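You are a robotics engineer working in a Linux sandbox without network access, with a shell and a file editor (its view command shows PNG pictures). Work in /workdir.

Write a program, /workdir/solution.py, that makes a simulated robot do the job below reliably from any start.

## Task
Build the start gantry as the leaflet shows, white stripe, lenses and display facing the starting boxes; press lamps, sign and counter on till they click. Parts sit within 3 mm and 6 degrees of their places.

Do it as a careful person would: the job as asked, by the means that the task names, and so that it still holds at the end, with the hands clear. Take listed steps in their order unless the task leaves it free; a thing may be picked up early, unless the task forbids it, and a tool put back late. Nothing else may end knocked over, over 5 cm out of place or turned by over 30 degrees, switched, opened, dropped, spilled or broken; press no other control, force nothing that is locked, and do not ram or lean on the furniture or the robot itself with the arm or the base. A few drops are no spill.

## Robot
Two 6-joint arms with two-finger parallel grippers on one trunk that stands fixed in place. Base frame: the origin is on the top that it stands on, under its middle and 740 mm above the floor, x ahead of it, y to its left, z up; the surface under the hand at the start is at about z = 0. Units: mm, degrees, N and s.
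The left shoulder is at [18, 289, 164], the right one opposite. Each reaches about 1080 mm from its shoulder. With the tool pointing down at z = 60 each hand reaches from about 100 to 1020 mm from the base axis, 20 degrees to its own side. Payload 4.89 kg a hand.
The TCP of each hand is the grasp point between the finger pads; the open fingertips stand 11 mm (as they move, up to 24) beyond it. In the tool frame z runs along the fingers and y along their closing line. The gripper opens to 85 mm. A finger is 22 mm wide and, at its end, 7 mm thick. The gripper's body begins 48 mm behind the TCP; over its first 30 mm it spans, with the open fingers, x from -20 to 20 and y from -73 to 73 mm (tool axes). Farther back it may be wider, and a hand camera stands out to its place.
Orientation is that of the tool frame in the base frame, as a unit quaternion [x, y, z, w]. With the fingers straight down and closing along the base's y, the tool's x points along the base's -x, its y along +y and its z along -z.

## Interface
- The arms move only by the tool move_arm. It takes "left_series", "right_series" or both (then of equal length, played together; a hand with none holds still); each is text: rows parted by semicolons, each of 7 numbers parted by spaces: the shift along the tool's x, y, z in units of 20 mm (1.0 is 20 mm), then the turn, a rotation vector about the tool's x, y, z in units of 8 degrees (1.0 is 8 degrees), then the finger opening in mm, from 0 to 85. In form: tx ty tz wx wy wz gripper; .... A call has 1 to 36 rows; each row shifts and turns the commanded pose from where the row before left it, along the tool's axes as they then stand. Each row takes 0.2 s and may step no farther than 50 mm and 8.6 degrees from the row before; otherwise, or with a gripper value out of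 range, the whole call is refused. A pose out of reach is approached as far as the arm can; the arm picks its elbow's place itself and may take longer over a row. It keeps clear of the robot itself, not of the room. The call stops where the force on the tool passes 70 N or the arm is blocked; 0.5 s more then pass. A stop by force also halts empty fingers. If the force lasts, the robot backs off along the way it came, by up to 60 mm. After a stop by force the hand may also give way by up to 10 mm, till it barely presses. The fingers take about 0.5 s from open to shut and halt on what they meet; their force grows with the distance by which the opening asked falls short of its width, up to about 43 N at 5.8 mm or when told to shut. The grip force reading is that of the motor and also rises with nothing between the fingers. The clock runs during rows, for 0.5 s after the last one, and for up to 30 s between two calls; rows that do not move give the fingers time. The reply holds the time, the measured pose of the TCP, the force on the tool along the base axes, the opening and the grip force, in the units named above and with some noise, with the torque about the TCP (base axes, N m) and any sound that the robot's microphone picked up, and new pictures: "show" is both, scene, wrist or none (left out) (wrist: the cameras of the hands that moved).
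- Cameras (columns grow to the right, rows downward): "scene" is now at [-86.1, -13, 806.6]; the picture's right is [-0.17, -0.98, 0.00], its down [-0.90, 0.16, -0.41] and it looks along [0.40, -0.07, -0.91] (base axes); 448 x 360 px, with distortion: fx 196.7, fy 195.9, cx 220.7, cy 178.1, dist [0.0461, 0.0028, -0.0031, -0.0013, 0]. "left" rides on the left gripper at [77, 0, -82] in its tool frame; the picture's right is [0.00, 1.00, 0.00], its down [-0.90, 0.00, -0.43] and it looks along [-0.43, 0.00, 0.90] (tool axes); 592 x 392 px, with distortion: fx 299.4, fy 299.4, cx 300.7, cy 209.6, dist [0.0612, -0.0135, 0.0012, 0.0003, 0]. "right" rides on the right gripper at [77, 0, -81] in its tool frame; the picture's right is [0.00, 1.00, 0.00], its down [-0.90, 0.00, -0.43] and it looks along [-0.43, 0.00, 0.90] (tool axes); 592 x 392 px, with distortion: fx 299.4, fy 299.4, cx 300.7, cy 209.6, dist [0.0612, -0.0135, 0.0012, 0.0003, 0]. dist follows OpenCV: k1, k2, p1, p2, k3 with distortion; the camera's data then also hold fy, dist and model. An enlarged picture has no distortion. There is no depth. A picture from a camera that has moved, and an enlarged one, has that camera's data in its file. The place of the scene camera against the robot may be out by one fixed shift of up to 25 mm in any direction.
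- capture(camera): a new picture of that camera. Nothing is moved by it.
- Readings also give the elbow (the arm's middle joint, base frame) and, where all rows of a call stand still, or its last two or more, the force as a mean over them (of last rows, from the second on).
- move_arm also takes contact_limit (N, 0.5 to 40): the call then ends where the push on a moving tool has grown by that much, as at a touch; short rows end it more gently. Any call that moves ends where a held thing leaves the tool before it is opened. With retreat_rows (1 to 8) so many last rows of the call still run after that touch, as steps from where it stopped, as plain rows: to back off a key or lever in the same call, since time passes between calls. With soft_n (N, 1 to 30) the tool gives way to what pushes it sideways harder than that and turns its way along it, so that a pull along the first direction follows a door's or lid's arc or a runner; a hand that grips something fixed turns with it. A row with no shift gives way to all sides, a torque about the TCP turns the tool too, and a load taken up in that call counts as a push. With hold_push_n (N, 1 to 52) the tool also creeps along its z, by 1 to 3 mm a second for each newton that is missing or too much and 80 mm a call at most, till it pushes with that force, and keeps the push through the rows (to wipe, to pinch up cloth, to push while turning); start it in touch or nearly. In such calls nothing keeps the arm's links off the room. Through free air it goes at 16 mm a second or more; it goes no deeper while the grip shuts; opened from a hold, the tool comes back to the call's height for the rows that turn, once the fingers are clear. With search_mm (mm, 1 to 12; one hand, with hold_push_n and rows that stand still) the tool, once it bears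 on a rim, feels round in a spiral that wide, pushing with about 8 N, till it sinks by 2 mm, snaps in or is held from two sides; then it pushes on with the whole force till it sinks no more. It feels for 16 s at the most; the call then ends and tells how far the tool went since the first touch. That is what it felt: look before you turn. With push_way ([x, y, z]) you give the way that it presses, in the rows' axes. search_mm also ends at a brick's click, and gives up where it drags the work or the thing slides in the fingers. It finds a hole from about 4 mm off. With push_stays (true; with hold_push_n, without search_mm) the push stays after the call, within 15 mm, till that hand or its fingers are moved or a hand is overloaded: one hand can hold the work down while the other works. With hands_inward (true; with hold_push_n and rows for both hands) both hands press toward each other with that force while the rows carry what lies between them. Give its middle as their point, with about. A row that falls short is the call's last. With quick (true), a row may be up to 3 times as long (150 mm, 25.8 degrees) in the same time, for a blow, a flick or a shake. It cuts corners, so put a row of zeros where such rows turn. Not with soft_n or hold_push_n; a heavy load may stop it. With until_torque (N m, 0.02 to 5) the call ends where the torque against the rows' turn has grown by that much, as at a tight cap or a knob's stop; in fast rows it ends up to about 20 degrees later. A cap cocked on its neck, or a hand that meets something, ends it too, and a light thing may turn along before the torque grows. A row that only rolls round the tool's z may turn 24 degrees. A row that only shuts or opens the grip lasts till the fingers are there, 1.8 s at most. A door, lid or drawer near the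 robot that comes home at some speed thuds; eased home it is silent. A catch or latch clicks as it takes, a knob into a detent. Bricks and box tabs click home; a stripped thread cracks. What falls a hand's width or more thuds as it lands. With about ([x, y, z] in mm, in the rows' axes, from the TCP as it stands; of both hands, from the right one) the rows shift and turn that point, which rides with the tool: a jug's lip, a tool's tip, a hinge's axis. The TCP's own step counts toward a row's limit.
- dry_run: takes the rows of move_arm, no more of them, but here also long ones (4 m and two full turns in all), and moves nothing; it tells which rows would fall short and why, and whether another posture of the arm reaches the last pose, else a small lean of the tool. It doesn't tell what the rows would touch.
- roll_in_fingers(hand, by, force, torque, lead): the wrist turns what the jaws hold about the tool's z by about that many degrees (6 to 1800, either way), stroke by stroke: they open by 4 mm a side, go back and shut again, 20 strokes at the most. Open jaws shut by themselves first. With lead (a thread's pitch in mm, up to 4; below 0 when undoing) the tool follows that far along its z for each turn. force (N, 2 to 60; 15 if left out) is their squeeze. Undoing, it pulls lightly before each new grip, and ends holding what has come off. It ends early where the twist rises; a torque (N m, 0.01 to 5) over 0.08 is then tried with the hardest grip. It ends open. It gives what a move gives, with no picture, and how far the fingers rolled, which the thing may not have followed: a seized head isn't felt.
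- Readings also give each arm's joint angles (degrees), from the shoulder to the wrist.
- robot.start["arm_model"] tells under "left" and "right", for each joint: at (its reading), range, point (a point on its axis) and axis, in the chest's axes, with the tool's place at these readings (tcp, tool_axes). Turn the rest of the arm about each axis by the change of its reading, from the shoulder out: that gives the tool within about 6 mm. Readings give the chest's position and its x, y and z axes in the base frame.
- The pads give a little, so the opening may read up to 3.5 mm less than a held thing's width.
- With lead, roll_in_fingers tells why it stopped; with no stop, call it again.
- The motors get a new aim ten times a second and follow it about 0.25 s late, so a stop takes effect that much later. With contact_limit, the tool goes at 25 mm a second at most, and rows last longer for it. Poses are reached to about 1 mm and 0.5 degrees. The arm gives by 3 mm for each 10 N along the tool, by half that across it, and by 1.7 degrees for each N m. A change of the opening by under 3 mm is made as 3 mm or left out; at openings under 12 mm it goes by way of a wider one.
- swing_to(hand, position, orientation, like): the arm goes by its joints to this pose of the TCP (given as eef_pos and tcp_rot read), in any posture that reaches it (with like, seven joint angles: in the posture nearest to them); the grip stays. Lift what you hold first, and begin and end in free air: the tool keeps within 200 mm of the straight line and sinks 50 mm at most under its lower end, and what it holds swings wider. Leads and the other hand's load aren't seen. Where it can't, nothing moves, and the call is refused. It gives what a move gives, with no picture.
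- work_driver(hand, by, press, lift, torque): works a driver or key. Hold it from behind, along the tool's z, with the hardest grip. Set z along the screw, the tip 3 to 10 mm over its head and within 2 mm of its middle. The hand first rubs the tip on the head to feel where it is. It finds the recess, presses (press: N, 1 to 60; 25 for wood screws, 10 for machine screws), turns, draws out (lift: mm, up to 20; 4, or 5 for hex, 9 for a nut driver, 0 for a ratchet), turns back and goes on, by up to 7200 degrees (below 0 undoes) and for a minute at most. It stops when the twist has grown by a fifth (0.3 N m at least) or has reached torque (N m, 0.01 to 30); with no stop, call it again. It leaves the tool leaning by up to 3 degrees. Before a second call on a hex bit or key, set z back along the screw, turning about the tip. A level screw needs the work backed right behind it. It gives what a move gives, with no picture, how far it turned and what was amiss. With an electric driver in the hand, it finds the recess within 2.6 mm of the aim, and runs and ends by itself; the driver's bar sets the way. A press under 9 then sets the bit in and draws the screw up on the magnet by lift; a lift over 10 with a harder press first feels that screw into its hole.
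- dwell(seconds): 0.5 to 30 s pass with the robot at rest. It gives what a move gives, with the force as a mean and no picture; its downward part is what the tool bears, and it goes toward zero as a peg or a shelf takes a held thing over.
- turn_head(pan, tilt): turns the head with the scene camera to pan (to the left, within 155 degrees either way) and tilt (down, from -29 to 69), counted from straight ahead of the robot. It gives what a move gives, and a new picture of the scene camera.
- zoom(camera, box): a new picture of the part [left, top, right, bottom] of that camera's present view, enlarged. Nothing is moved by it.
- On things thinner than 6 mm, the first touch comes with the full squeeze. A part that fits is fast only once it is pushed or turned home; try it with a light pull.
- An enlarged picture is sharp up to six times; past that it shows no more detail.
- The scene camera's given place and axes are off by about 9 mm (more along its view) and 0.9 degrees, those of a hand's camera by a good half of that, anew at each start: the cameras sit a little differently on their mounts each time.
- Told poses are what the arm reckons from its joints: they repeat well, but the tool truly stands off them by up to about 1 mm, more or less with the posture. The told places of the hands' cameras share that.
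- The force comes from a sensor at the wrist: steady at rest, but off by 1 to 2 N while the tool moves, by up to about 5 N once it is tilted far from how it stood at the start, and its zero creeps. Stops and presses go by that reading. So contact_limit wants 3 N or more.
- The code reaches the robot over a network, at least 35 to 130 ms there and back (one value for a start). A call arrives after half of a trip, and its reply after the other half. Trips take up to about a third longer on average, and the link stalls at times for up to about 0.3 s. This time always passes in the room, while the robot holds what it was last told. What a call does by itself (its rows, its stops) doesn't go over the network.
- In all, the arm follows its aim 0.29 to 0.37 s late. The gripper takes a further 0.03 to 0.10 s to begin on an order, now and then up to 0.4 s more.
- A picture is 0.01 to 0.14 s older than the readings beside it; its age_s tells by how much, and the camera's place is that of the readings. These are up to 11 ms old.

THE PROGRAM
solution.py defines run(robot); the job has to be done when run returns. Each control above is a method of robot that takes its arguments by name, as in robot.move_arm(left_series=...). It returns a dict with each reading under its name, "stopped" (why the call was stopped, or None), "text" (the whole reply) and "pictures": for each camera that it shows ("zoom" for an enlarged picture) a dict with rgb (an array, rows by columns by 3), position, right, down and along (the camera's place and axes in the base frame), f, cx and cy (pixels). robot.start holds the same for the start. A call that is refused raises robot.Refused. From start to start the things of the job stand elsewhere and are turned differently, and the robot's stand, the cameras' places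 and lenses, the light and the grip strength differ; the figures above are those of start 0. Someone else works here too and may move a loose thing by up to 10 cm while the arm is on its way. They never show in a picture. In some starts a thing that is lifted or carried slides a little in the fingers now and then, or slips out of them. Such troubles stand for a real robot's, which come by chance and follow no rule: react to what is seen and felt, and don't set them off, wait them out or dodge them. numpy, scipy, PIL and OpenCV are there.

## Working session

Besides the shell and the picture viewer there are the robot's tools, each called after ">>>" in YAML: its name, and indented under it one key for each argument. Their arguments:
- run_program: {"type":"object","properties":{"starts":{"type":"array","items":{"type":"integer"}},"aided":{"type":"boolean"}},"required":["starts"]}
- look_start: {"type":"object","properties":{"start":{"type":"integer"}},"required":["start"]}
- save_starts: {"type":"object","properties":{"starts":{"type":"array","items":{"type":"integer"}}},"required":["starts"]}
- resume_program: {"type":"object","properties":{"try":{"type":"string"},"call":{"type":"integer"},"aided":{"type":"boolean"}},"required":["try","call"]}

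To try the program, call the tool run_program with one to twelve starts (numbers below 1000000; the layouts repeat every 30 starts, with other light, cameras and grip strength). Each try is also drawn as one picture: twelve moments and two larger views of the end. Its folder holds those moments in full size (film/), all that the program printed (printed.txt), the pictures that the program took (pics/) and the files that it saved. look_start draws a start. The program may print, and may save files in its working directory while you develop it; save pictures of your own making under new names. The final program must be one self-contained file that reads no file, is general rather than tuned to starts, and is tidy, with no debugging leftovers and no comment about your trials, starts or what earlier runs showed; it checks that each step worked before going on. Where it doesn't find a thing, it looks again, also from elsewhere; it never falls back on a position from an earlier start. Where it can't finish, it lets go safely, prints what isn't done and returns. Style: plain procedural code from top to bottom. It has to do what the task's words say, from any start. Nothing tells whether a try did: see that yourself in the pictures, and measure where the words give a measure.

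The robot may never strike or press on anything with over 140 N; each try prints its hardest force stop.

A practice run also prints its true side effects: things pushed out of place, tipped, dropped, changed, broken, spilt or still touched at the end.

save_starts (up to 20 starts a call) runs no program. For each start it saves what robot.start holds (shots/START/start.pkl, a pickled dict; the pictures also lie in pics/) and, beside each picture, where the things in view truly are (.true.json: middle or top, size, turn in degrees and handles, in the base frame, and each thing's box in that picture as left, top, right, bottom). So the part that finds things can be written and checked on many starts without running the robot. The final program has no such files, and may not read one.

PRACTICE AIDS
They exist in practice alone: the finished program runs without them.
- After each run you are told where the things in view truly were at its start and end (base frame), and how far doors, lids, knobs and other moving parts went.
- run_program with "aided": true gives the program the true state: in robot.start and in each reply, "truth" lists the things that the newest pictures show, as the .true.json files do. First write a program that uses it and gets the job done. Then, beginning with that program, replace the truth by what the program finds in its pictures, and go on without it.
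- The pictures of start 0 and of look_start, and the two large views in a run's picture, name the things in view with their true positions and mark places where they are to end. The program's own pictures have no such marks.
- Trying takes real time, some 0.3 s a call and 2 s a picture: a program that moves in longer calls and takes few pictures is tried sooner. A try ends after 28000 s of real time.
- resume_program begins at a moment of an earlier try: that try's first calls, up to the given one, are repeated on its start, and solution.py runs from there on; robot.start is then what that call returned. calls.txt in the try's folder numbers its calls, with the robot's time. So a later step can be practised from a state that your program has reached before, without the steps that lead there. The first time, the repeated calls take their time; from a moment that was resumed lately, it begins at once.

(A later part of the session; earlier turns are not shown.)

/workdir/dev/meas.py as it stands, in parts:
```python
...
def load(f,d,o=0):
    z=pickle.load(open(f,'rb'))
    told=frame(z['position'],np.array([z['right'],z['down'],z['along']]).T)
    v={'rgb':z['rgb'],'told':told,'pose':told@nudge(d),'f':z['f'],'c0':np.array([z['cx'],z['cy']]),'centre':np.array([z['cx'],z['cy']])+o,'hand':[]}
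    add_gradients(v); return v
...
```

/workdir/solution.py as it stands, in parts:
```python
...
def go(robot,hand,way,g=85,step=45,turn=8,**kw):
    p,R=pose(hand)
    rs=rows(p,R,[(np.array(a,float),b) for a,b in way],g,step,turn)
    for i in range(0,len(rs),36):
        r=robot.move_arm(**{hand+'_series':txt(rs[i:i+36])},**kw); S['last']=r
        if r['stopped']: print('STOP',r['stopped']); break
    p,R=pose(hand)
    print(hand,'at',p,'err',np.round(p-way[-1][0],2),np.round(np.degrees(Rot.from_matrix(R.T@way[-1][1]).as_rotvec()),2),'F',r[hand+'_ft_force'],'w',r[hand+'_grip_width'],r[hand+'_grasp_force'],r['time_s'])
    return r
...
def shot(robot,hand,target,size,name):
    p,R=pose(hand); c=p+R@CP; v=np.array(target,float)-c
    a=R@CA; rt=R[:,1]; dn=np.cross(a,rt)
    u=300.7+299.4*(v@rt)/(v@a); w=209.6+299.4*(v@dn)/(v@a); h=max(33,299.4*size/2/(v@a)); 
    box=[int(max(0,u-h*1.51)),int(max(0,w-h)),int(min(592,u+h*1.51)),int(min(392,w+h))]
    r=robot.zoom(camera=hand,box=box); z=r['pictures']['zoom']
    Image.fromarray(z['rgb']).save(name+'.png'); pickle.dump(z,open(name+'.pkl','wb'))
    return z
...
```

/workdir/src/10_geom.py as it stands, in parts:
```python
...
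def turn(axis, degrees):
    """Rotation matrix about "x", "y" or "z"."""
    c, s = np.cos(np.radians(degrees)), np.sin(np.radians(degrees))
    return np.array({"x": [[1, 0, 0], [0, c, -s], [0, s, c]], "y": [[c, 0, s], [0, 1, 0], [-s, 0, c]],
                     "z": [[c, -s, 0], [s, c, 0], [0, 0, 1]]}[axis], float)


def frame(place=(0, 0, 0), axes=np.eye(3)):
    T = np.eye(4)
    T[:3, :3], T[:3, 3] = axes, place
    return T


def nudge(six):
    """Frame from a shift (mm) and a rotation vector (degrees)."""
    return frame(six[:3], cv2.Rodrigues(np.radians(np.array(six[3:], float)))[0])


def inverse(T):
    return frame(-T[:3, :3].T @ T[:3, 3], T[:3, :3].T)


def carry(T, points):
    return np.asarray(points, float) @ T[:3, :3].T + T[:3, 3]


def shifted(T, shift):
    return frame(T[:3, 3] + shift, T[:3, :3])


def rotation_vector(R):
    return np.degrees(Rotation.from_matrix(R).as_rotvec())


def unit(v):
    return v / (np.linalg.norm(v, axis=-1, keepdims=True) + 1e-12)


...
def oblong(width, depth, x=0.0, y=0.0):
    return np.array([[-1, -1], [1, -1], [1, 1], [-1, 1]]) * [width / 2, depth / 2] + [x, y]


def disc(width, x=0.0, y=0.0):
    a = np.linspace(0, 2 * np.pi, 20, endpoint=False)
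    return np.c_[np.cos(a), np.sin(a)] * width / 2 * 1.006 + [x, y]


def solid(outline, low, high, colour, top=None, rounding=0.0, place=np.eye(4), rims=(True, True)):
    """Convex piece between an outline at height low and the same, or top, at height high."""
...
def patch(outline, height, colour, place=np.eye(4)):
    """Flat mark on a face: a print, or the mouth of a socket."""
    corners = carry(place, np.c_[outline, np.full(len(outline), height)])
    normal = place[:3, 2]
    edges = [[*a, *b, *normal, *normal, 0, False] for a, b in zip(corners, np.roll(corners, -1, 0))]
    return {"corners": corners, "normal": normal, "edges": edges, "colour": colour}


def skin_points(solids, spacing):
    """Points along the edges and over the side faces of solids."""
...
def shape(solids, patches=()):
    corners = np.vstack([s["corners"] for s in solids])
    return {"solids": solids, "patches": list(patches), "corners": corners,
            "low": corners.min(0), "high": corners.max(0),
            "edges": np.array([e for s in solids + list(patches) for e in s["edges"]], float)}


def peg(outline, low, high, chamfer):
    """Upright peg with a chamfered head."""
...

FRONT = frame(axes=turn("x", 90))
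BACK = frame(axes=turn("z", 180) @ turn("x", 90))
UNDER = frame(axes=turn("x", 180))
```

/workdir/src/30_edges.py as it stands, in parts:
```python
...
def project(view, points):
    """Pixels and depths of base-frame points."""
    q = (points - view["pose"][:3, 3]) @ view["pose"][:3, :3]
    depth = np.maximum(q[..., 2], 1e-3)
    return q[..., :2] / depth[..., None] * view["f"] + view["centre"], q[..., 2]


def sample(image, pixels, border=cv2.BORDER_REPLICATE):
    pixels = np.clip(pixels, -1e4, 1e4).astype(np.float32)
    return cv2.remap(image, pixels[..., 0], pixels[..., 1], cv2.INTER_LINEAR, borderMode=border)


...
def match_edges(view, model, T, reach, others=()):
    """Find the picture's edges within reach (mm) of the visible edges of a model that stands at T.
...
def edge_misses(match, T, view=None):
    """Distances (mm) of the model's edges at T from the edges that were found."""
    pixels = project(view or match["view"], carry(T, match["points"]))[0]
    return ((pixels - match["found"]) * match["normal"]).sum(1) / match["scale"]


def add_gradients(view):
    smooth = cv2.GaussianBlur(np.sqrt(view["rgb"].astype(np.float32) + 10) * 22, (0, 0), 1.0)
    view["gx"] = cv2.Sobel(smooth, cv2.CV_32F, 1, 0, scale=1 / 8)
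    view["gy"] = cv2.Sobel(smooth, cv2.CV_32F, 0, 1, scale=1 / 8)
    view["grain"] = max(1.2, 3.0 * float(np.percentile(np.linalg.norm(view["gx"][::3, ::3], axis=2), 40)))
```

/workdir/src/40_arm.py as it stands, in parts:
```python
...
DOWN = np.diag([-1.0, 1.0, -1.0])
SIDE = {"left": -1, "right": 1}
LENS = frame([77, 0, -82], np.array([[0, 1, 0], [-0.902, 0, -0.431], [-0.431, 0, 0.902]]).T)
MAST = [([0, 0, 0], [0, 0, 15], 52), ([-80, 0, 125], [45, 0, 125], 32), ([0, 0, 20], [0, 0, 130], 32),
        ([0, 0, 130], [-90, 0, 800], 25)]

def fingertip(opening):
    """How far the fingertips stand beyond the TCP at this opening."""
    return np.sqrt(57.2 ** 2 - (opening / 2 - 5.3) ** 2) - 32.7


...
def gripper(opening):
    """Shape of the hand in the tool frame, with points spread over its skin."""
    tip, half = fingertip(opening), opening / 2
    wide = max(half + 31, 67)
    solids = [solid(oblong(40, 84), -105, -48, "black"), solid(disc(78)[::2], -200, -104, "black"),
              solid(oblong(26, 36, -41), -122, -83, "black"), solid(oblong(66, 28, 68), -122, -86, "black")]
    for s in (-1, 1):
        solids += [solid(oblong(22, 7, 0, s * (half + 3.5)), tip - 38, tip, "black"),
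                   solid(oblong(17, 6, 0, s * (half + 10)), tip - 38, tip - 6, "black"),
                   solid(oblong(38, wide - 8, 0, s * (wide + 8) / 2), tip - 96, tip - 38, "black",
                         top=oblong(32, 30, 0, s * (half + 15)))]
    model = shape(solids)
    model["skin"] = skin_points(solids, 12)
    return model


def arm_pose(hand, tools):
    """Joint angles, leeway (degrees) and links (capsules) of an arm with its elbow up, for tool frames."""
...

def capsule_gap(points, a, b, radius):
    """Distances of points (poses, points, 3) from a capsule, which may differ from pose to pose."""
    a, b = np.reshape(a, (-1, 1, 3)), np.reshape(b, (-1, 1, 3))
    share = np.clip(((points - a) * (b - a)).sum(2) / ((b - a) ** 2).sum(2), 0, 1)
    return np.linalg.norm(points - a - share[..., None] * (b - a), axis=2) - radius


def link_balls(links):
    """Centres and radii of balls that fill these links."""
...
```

View /tmp/a.png

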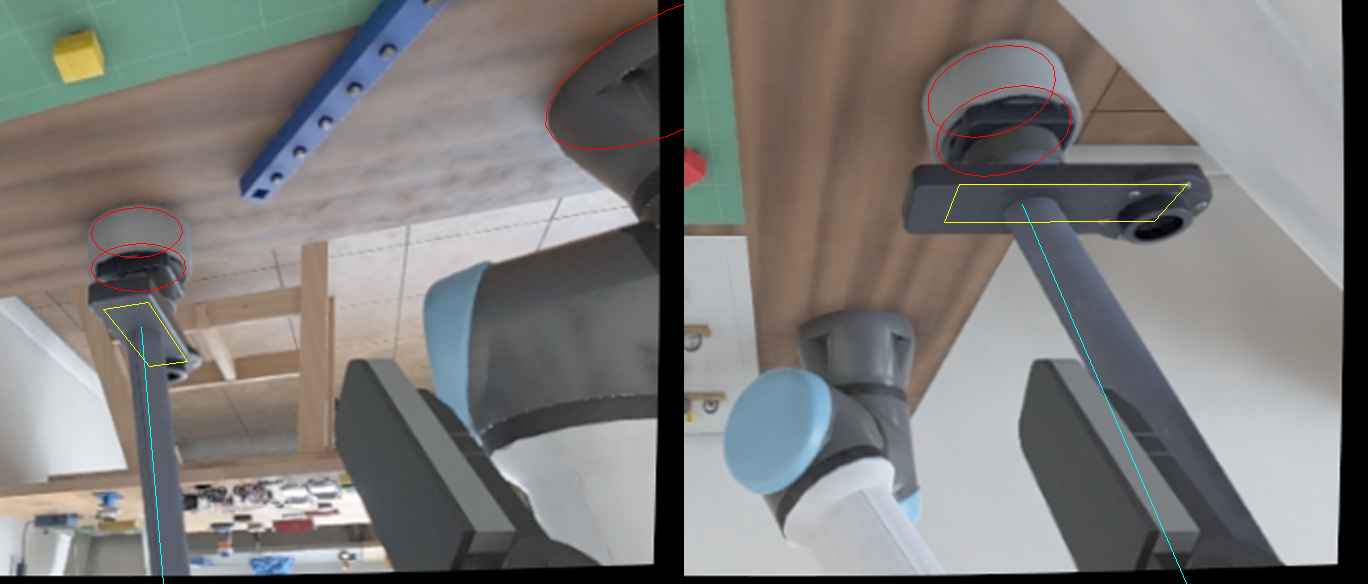

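```bash
cd /workdir; cat > src/20_kit.py <<'E'


# ---------------------------------------------------------------- the kit
# A part's frame: x to the right, z up, origin in the middle of its underside; its front faces -y.

MAT, PLATE_TOP = 2.0, 14.0


def plate_shape():
    solids = [solid(oblong(300, 120), -12, 0, "black", rounding=2)]
    patches = [patch(oblong(7.16, 7.12, (i - 11.5) * 7.16, 27.8 + (j - 1) * 7.12), 0, "white")
               for i in range(24) for j in range(3) if (i + j) % 2 == 0]
    for s in (-1, 1):
        solids += peg(oblong(14, 14, s * 128, 28), 0, 22, 2.5) + peg(disc(9, s * 128, -36), 0, 20, 2)
        solids += peg(disc(6, s * 98, 32), 0, 8, 1.5) + peg(disc(6, s * 98, -32), 0, 8, 1.5)
        patches += [patch(oblong(2, 29, s * x, -20.6), 0, "white") for x in (17.7, 65.1)]
        patches += [patch(oblong(47.4, 2, s * 41.4, -6), 0, "white")]
    return shape(solids, patches)


def barrier_shape():
    solids = []
    for k, (a, b) in enumerate(itertools.pairwise([-50, -24, -8, 8, 24, 50])):
        foot, ridge = oblong(20, b - a, 0, (a + b) / 2), oblong(12, b - a, 0, (a + b) / 2)
        colour = "white" if k % 2 else "red"
        solids += [solid(foot, 0, 9, colour), solid(foot, 9, 14.5, colour, top=ridge, rims=(False, False)),
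                   solid(ridge, 14.5, 30, colour, rims=(False, True))]
    return shape(solids)


def tyre_shape():
    solids = [solid(disc(26), 0, 10.3, "black", rounding=1.5), solid(disc(26), 19.7, 30, "black", rounding=1.5),
              solid(disc(25.5), 10.3, 19.7, "white", rims=(False, False))]
    return shape(solids, [patch(disc(9.6), 30, "black"), patch(disc(9.6), 0, "black", UNDER)])


def tower_shape():
    solids = [solid(oblong(24, 24), 0, 26, "grey", rounding=0.8), solid(oblong(24, 24), 115, 120, "grey", rounding=0.8),
              solid(oblong(23, 23), 26, 115, "lattice", rounding=1.8, rims=(False, False))]
    return shape(solids + peg(oblong(12, 12), 120, 136, 2.5))


def beam_shape():
    solids = [solid(oblong(280, 24), 0, 20, "blue")] + peg(oblong(30, 8, 85), 20, 27, 1.5)
    for x in (-102, -68, -34, 0, 34):
        solids += peg(oblong(8, 8, x), 20, 27, 1.5)
    patches = [patch(oblong(12.5, 12.5, x), h, "hole", side) for x in (-128, 128) for h, side in ((20, TOP), (0, UNDER))]
    return shape(solids, patches + [patch(oblong(220, 12, 0, 10), 12, "white", FRONT)])


def lamp_shape(colour):
    solids = [solid(oblong(24, 18), 0, 27, colour, rounding=1),
              solid(disc(21, 0, 15), 9, 13, "black", place=FRONT, rims=(False, True))]
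    return shape(solids, [patch(oblong(9, 9), 0, "hole", UNDER), patch(disc(16, 0, 15), 13, colour, FRONT)])


def sign_shape():
    solids = [solid(oblong(54, 16), 0, 13, "white", rounding=1),
              solid(oblong(54, 4), 13, 45, "white", rounding=0.5, rims=(False, True))]
    patches = [patch(oblong(7.43, 7.24, (i - 3) * 7.43, 29.4 + (j - 1.5) * 7.24), 2, "black", side)
               for i in range(7) for j in range(4) if (i + j) % 2 == 0 for side in (FRONT, BACK)]
    return shape(solids, patches + [patch(oblong(9, 9, x), 0, "hole", UNDER) for x in (-17, 17)])


def counter_shape():
    patches = [patch(oblong(30.5, 9), 0, "hole", UNDER), patch(oblong(48, 22, 0, 18), 9, "hole", FRONT)]
    return shape([solid(oblong(54, 18), 0, 32, "purple", rounding=1)], patches)


PLATE = plate_shape()
E
sed -i 's/^FRONT = frame(axes=turn("x", 90))/TOP = frame()\nFRONT = frame(axes=turn("x", 90))/' src/10_geom.py
python3 - <<'E'
s=open('/workdir/src/40_arm.py').read()
a=s.index('MAST = '); b=s.index('def fingertip')
s=s[:a]+'''MAST = [solid(disc(102)[::2], 0, 45, "grey"), solid(oblong(180, 54, -21), 45, 103, "black"),
        solid(oblong(36, 36), 103, 850, "black", top=oblong(60, 60, -140))]


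'''+s[b:]
s=s.replace('skin_points(solids, 12)','skin_points(solids, 16)')
s=s.replace('''def capsule_gap''','''def tool_at(hand, joints):
    """Tool frame for the joint angles that arm_pose gives."""
    heading, lean, bend, pitch, swing, roll = joints
    s, plane = SIDE[hand], turn("z", heading)
    link = plane @ turn("y", lean + bend - pitch)
    wrist = plane @ (turn("y", lean) @ [0, 0, 425] + turn("y", lean + bend) @ [0, 0, 392] + [0, s * 134, 164])
    axes = link @ turn("x", 90 - swing) @ DOWN @ turn("z", roll)
    return frame(wrist + [60, -420 * s, 0] + 100 * link[:, 0] + 242 * axes[:, 2], axes)


def capsule_gap''')
open('/workdir/src/40_arm.py','w').write(s)
E
cat > src/50_move.py <<'E'


# ---------------------------------------------------------------- free space and moves

def placed(solids, T):
    """Solids moved to T, as far as a check for room needs them."""
    out = []
    for s in solids:
        normals = s["normals"] @ T[:3, :3].T
        out.append({"corners": carry(T, s["corners"]), "normals": normals, "offsets": s["offsets"] + normals @ T[:3, 3]})
    return out


def obstacles(job, without=()):
    """Convex solids round all that is known to stand on the table."""
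    solids = MAST + job["room"]
    if job["plate"] is not None:
        solids = solids + placed(PLATE["solids"], job["plate"])
    for part in job["parts"]:
        if part["pose"] is not None and not part["hand"] and not any(part is other for other in without):
            solids = solids + placed(part["kind"]["bulk"], part["pose"])
    return solids


def room_left(job, hand, tools, opening, solids, load=None):
    """Least room (mm) that the arm has to spare over these tool frames; below 0 it would come too near."""
    tools = np.array(tools).reshape(-1, 4, 4)
    _, leeway, links = arm_pose(hand, tools)
    if leeway.min() < 0:
        return leeway.min()
    skin = gripper(round(opening))["skin"]
    pad = np.clip(2 - 0.07 * (skin[:, 2] + 10), 2, 8)
    if load is not None:
        skin, pad = np.vstack([skin, load]), np.r_[pad, np.zeros(len(load))]
    points = np.einsum("nij,kj->nki", tools[:, :3, :3], skin) + tools[:, None, :3, 3]
    room = (points[..., 2] - MAT - pad + 0.5).min()
    room = min([room] + [capsule_gap(points, *link).min() - 20 for link in links[:4] + links[5:6]])
    if room < 0:
        return room
    centres, radii = link_balls(links[2:])
    points, pad = np.concatenate([points, centres], 1), np.r_[pad, radii + 8]
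    other = "left" if hand == "right" else "right"
    for a, b, radius in arm_pose(other, job["aim"][other][None])[2] + [hand_capsule(job["aim"][other])]:
        room = min(room, (capsule_gap(points, a, b, radius) - pad).min() - 28)
    points, pad = points.reshape(-1, 3), np.tile(pad, len(tools))
    for s in solids:
        near = (np.abs(points - s["corners"].mean(0)) < np.ptp(s["corners"], axis=0) + 30 + pad[:, None]).all(1)
        if near.any():
            room = min(room, ((points[near] @ s["normals"].T - s["offsets"]).max(1) - pad[near]).min())
    return min(room, 30)


def hand_capsule(tool):
    return carry(tool, [15, 0, -120]), carry(tool, [0, 0, -45]), 85


def line(start, end, step):
    """Frames from start (left out) to end, at most step mm and 7 degrees apart."""
    spin = rotation_vector(start[:3, :3].T @ end[:3, :3])
    count = int(max(np.linalg.norm(end[:3, 3] - start[:3, 3]) / step, np.linalg.norm(spin) / 7)) + 1
    return [frame(start[:3, 3] + k / count * (end[:3, 3] - start[:3, 3]),
                  start[:3, :3] @ nudge([0, 0, 0, *spin * k / count])[:3, :3]) for k in range(1, count + 1)]


def sweep(hand, start, end):
    """Frames from start to end with all joints turning evenly, which keeps the wrist within its range."""
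    a, b = arm_pose(hand, np.array([start, end]))[0]
    count = int(np.abs(b - a).max() / 7) + 1
    while True:
        frames = [start] + [tool_at(hand, a + (b - a) * k / count) for k in range(1, count)] + [end]
        if count > 150 or all(len(line(p, q, 42)) == 1 for p, q in itertools.pairwise(frames)):
            return frames[1:]
        count += 1 + count // 8


def route(job, hand, start, end, opening, solids, load=None):
    """Frames of a clear way up from start, across, and down to end; None if there is none."""
    def raised(T, height):
        return shifted(T, [0, 0, max(0, height - T[2, 3])])

    def outward(T, height):
        out = unit(T[:2, 3] - [60, -420 * SIDE[hand]])
        return raised(shifted(T, [*out * 120, 0]), height)

    lowest = min(start[2, 3], end[2, 3])
    for rise, fall in ((raised, raised), (raised, outward), (outward, raised), (outward, outward)):
        for height in [lowest] + [h for h in (100, 140, 190, 240, 300, 370) if h > lowest]:
            a, b = rise(start, height), fall(end, height)
            across = sweep(hand, a, b)
            spare = min(8, room_left(job, hand, [a, b], opening, solids, load) - 1)
            if spare < 0 or room_left(job, hand, across, opening, solids, load) < spare:
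                continue
            up, down = line(start, a, 30), line(b, end, 30)
            if room_left(job, hand, up[1:] + [a, b] + down, opening, solids, load) >= 0:
                return up + [a] + across + [b] + down
    return None


def tool_frame(reading, hand):
    return frame(reading[hand + "_eef_pos"], Rotation.from_quat(reading[hand + "_tcp_rot"]).as_matrix())


def rows_text(start, frames, opening):
    rows = []
    for a, b in itertools.pairwise([start] + list(frames)):
        step = inverse(a) @ b
        rows.append(" ".join(f"{v:.4f}" for v in [*step[:3, 3] / 20, *rotation_vector(step[:3, :3]) / 8, opening]))
    return "; ".join(rows)


def follow(job, hand, frames, opening=None, **options):
    """Play frames as rows. True if the tool arrived at the last one."""
    if opening is not None:
        job["opening"][hand] = opening
    for first in range(0, len(frames), 36):
        piece = frames[first:first + 36]
        rows = rows_text(job["aim"][hand], piece, job["opening"][hand])
        job["reading"] = job["robot"].move_arm(**{hand + "_series": rows}, **options)
        job["heard"] += job["reading"]["text"]
        tool = tool_frame(job["reading"], hand)
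        miss = inverse(piece[-1]) @ tool
        off, askew = np.linalg.norm(miss[:3, 3]), rotation_vector(miss[:3, :3])
        if job["reading"]["stopped"] or off > 1.5 or np.linalg.norm(askew) > 1:
            job["aim"][hand] = tool
            if job["reading"]["stopped"] or off > 5 or np.linalg.norm(askew) > 3:
                return False
        else:
            job["aim"][hand] = piece[-1] @ nudge(0.3 * np.r_[miss[:3, 3], askew])
    return True


def glide(job, hand, end, step=20, opening=None, **options):
    """Straight move."""
    return follow(job, hand, line(job["aim"][hand], end, step), opening, **options)


def set_fingers(job, hand, opening):
    follow(job, hand, [job["aim"][hand]], opening)
    return job["reading"][hand + "_grip_width"]


def held_by(job, hand):
    return next((part for part in job["parts"] if part["hand"] == hand), None)


def travel(job, hand, end, opening=None):
    """Go to a tool frame by a clear way, with what the hand holds. True if it got there."""
    part = held_by(job, hand)
    load = None if part is None else carry(part["in_hand"], part["kind"]["skin"])
    width = part["grip"]["width"] if part else job["opening"][hand] if opening is None else opening
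    frames = route(job, hand, job["aim"][hand], end, width, obstacles(job), load)
    return frames is not None and follow(job, hand, frames + [end], None if part else width)


def downward(place, yaw=0.0, tilt=0.0):
    """Tool frame with the fingers down, its camera looking toward yaw, leaning that way by tilt."""
    return frame(place, turn("z", yaw) @ turn("y", -tilt) @ DOWN)


def facing(target, distance, yaw, slope):
    """Tool frame whose camera looks at target toward yaw, slope degrees off the vertical."""
    tool = downward([0, 0, 0], yaw, slope - 25.5)
    return shifted(tool, np.array(target) - carry(tool @ LENS, [0, 0, distance]))


def rest_frames(hand):
    s = SIDE[hand]
    return [downward(place, -s * yaw) for place, yaw in (([330, -s * 720, 360], 50), ([420, -s * 520, 380], 20))]


def park(job, hand):
    """Move an arm aside, out of the other one's way."""
    frames = rest_frames(hand)
    return (any(np.linalg.norm(job["aim"][hand][:3, 3] - T[:3, 3]) < 10 for T in frames)
            or any(travel(job, hand, T) for T in frames))


def use_hand(job, hand):
    park(job, "left" if hand == "right" else "right")
E
cat > src/60_see.py <<'E'


# ---------------------------------------------------------------- taking pictures, calibration

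def look(job, hand, points=None, margin=0.0):
    """Picture of a hand's camera: the whole view, or enlarged round these points. None if they are out of view."""
    tool = tool_frame(job["reading"], hand)
    if points is None:
        shot = job["robot"].capture(camera=hand)["pictures"][hand]
        matrix = np.array([[shot["f"], 0, shot["cx"] - 0.5], [0, shot.get("fy", shot["f"]), shot["cy"] - 0.5], [0, 0, 1]])
        even = np.array([[shot["f"], 0, shot["cx"] - 0.5], [0, shot["f"], shot["cy"] - 0.5], [0, 0, 1]])
        rgb = cv2.undistort(shot["rgb"], matrix, np.array(shot.get("dist", np.zeros(5))), None, even)
    else:
        whole = job["robot"].start["pictures"][hand]
        size = np.array(whole["rgb"].shape[1::-1])
        wide = {"pose": tool @ job["mount"][hand] @ job["error"][hand], "f": whole["f"],
                "centre": np.array([whole["cx"], whole["cy"]])}
        pixels, depth = project(wide, np.array(points, float))
        pixels = np.clip(pixels, 0, size)
        if depth.min() < 10 or np.ptp(pixels, axis=0).min() < 2:
            return None
        share = np.clip(((np.ptp(pixels, axis=0) + 2 * margin * whole["f"] / depth.mean()) / size).max(), 1 / 6, 0.98)
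        corner = np.clip((pixels.min(0) + pixels.max(0) - share * size) / 2, 0, size * (1 - share))
        box = [int(v) for v in (*corner, *(corner + share * size))]
        shot = job["robot"].zoom(camera=hand, box=box)["pictures"]["zoom"]
        rgb = shot["rgb"]
    axes = Rotation.from_matrix(np.array([shot["right"], shot["down"], shot["along"]]).T).as_matrix()
    told = frame(shot["position"], axes)
    view = {"rgb": rgb, "f": shot["f"], "centre": np.array([shot["cx"], shot["cy"]]) - 0.5, "told": told,
            "pose": told @ job["error"][hand], "tool": told @ inverse(job["mount"][hand]), "camera": hand,
            "read": tool, "gains": job["gains"][hand]}
    view["hand"] = [(gripper(round(job["reading"][hand + "_grip_width"])), view["tool"])]
    add_gradients(view)
    return view


def from_above(view, image, xs, ys, height, border=cv2.BORDER_CONSTANT):
    """An image of a view laid onto a level plane; rows go with xs, columns with ys."""
    x, y = np.meshgrid(xs, ys, indexing="ij")
    pixels, depth = project(view, np.stack([x, y, np.full(x.shape, height)], -1))
    return sample(image, np.where(depth[..., None] > 10, pixels, -9), border)


def fit(views, model, T, spread, reaches, others=(), pivot=None):
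    """Refine the frame of a model by its edges in views.

    spread is how far the frame may be off, in mm and degrees along the axes of pivot (by default the base's,
    about the model's middle). Gives the frame, the share of edges found, and the last matches.
    """
    if pivot is None:
        pivot = frame(carry(T, (model["low"] + model["high"]) / 2))
    rest, spread, x, matches = inverse(pivot) @ T, np.array(spread, float), np.zeros(6), []

    def misses(x):
        moved = pivot @ nudge(x) @ rest
        return np.concatenate([edge_misses(m, moved) for m in matches])

    for reach in reaches:
        moved = pivot @ nudge(x) @ rest
        matches = [m for m in (match_edges(v, model, moved, reach, others) for v in views) if m]
        if not matches:
            return T, 0.0, []
        weight = np.concatenate([m["weight"] * min(1, m["scale"] / 4) for m in matches])
        miss = misses(x)
        slope = np.array([misses(x + 0.01 * e) - miss for e in np.eye(6)]).T / 0.01
        step = np.zeros(6)
        for _ in range(6):
            w = weight ** 2 / (1 + ((miss + slope @ step) / (0.35 * reach)) ** 2) ** 2
            step = -np.linalg.solve((slope.T * w) @ slope + np.diag(spread ** -2), (slope.T * w) @ miss + x / spread ** 2)
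        x = x + step
    moved = pivot @ nudge(x) @ rest
    for m in matches:
        m["hit"] = (m["weight"] > 0) & (np.abs(edge_misses(m, moved)) < max(0.5, 1.2 / m["scale"]))
    return moved, float(np.concatenate([m["hit"] for m in matches]).mean()), matches


def spot_plate(view, near=None):
    """Rough frame of the start plate by its print, and how well that matches."""
    middle, half = (view["pose"][:2, 3], 480) if near is None else (near[:2, 3], 190)
    xs, ys = (np.arange(c - half, c + half, 1.5) for c in middle)
    grey = cv2.cvtColor(view["rgb"], cv2.COLOR_RGB2GRAY).astype(np.float32)
    grey = from_above(view, cv2.GaussianBlur(grey, (0, 0), 0.7), xs, ys, PLATE_TOP, cv2.BORDER_REPLICATE)
    facing_now = 0 if near is None else np.degrees(np.arctan2(near[1, 0], near[0, 0]))
    best = (-1, None)
    for yaw in np.arange(0, 360, 3) if near is None else facing_now + np.arange(-2, 3, 2):
        for scale in (1,) if near is None else (0.96, 0.98, 1, 1.02, 1.04):
            marks = [(np.c_[oblong(190, 90, 0, 0), np.zeros(4)], 60)] + [(p["corners"], 220) for p in PLATE["patches"]]
            marks.insert(1, (np.c_[oblong(172, 21.4, 0, 27.8), np.zeros(4)], 25))
            marks = [((c @ turn("z", yaw).T)[:, :2] * scale / 1.5, shade) for c, shade in marks]
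            reach = np.abs(marks[0][0]).max(0).astype(int)
            pattern = np.full(4 * (2 * reach + 1), 60, np.uint8)
            for corners, shade in marks:
                cv2.fillConvexPoly(pattern, np.round(((corners + reach) * 4 + 1.5)[:, ::-1]).astype(np.int32), shade)
            pattern = cv2.GaussianBlur(cv2.resize(pattern, None, fx=0.25, fy=0.25, interpolation=cv2.INTER_AREA), (0, 0), 0.8)
            likeness = cv2.matchTemplate(grey, pattern.astype(np.float32), cv2.TM_CCOEFF_NORMED)
            i, j = np.unravel_index(likeness.argmax(), likeness.shape)
            if likeness[i, j] > best[0]:
                place = np.array([xs[i + reach[0]], ys[j + reach[1]], PLATE_TOP])
                place = view["pose"][:3, 3] + (place - view["pose"][:3, 3]) / scale
                best = (likeness[i, j], frame(place, turn("z", yaw)))
    return best


def find_plate(job):
    """Look for the start plate from high up, from several places if need be."""
    use_hand(job, "right")
    for x, y, yaw in ((330, -230, 0), (380, 50, 20), (400, -480, -10), (300, -230, 60)):
        if not travel(job, "right", facing([x, y, 0], 480, yaw, 0)):
            continue
        likeness, rough = spot_plate(look(job, "right"))
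        view = look(job, "right", carry(rough, PLATE["corners"]), 15) if likeness > 0.3 else None
        if view:
            T, found, _ = fit([view], PLATE, spot_plate(view, rough)[1], [9, 9, 9, 1, 1, 3], (3, 2, 1.2, 1))
            if found > 0.5:
                job["plate"] = frame([*T[:2, 3], PLATE_TOP], turn("z", np.degrees(np.arctan2(T[1, 0], T[0, 0]))))
                return
    raise RuntimeError("the start plate was not found")


def calibrate(job, hand):
    """Find how a hand's camera sits on its mount, and its colour cast, from several views of the plate."""
    use_hand(job, hand)
    s, matches, first = SIDE[hand], [], not job["calibrated"]
    wanted = [(470, 20, 5), (290, 110, 10), (300, 60, 35), (280, 0, -15), (290, -70, 10), (330, -30, -25), (380, 130, -20)]
    for distance, yaw, slope in wanted:
        if len(matches) == (6 if first else 3):
            break
        if not any(travel(job, hand, facing(job["plate"][:3, 3], distance + more, s * yaw, slope)) for more in (0, 50, 100)):
            continue
        view = look(job, hand, carry(job["plate"], np.c_[oblong(270, 100), np.zeros(4)]), 10)
        _, found, match = fit([view], PLATE, spot_plate(view, job["plate"])[1], [9, 9, 9, 1, 1, 3], (3, 2, 1.2, 0.8))
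        if found > 0.5:
            matches += match
    if len(matches) < (4 if first else 2):
        raise RuntimeError(f"the {hand} camera could not be calibrated")

    def misses(x):
        plate = frame(job["plate"][:3, 3] + x[6:9], turn("z", x[9]) @ job["plate"][:3, :3])
        out = [edge_misses(m, plate, {**m["view"], "pose": m["view"]["told"] @ nudge(x[:6])})
               * m["hit"] * np.sqrt(30 / m["hit"].sum()) for m in matches]
        return np.concatenate(out + [x / ([8] * 3 + [1] * 3 + ([30, 30, 0.3, 10] if first else [0.01] * 4))])

    x = least_squares(misses, np.zeros(10)).x
    job["error"][hand] = nudge(x[:6])
    job["plate"] = frame(job["plate"][:3, 3] + x[6:9], turn("z", x[9]) @ job["plate"][:3, :3])
    mounts = [inverse(job["mount"][hand]) @ inverse(m["view"]["read"]) @ m["view"]["told"] for m in matches]
    job["mount"][hand] = job["mount"][hand] @ nudge(np.median([[*T[:3, 3], *rotation_vector(T[:3, :3])] for T in mounts], 0))
    squares = carry(job["plate"], [p["corners"].mean(0) for p in PLATE["patches"][:36]])
    whites = [sample(m["view"]["rgb"], project({**m["view"], "pose": m["view"]["told"] @ nudge(x[:6])}, squares)[0][None])[0]
              for m in matches]
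    white = np.median(np.vstack(whites), 0)
    job["gains"][hand] = white.mean() / white
    job["calibrated"].append(hand)
    print("DBG cal", hand, len(matches), x.round(2), white, job["plate"][:3, 3].round(2), np.sqrt((misses(x)[:-10] ** 2).sum() / 30 / len(matches)).round(3))


def new_job(robot):
    hands = ("left", "right")
    job = {"robot": robot, "reading": robot.start, "heard": "", "plate": None, "parts": [], "calibrated": [], "mount": {},
           "aim": {hand: tool_frame(robot.start, hand) for hand in hands}, "opening": dict.fromkeys(hands, 85),
           "error": dict.fromkeys(hands, np.eye(4)), "gains": dict.fromkeys(hands, np.ones(3)),
           "room": [solid(oblong(900, 2400, 600), -10, 145, "grey")]}
    for hand in hands:
        shot = robot.start["pictures"][hand]
        axes = Rotation.from_matrix(np.array([shot["right"], shot["down"], shot["along"]]).T).as_matrix()
        job["mount"][hand] = inverse(job["aim"][hand]) @ frame(shot["position"], axes)
    return job
E
cat > dev/t_survey.py <<'E'

import pickle,time
def run(robot):
    t=time.time()
    job=new_job(robot)
    for hand in ("left","right"):
        T=job["aim"][hand]
        glide(job,hand,shifted(T,[0,0,max(0,370-T[2,3])]),40)
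    find_plate(job)
    calibrate(job,"right")
    views=[]
    px,py=job["plate"][:2,3]
    for dx,dy in ((-100,220),(130,220),(130,-200),(-80,-200),(-100,0)):
        ok=travel(job,"right",facing([px+dx,py+dy,0],420,0,0))
        print(dx,dy,ok,job["reading"]["stopped"])
        if ok:
            v=look(job,"right"); views.append({k:a for k,a in v.items() if k not in("gx","gy")})
    pickle.dump({"views":views,"plate":job["plate"],"truth":job["reading"].get("truth")},open("survey.pkl","wb"))
    print(time.time()-t)
E
cat src/[1-6]*.py dev/t_survey.py > solution.py; python3 - <<'E'
exec(open('/workdir/solution.py').read())
for h in ('left','right'):
    T=downward([400,-100,200],40,25)@nudge([0,0,0,10,0,0]); j=arm_pose(h,T[None])[0][0]; print(j,np.abs(tool_at(h,j)-T).max())
print(len(gripper(30)['skin']))
import pickle,time
class R: start=pickle.load(open('/workdir/shots/2/start.pkl','rb'))
job=new_job(R); t=time.time()
for h in ('left','right'):
  for T in rest_frames(h): print(h,len(route(job,h,job['aim'][h],T,85,obstacles(job)) or []),time.time()-t)
E
```

```text
[-53.9988675   18.18229699  97.15163858 124.51150101  64.70403848
 -89.71286311] 8.839151632855646e-11
[ 29.50896391  -9.92383131 132.47777152 148.8404354   95.44921224
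  -9.54203886] 7.844391802791506e-11
628
left 0 0.09054327011108398
left 0 0.15085673332214355
right 0 0.1821589469909668
right 0 0.21796369552612305
```

```bash
cd /workdir; ls; ls src dev runs; wc -l src/*.py
```

```text
dev
pics
runs
shots
solution.py
src
start0
dev:
cal0.py
meas.py
mont.py
t_survey.py
x0.py

runs:
002_start1
003_start1
004_start0
005_start0
006_start0
007_start0
008_start0

src:
10_geom.py
20_kit.py
30_edges.py
40_arm.py
50_move.py
60_see.py
  128 src/10_geom.py
   70 src/20_kit.py
  102 src/30_edges.py
   89 src/40_arm.py
  179 src/50_move.py
  167 src/60_see.py
  735 total
```

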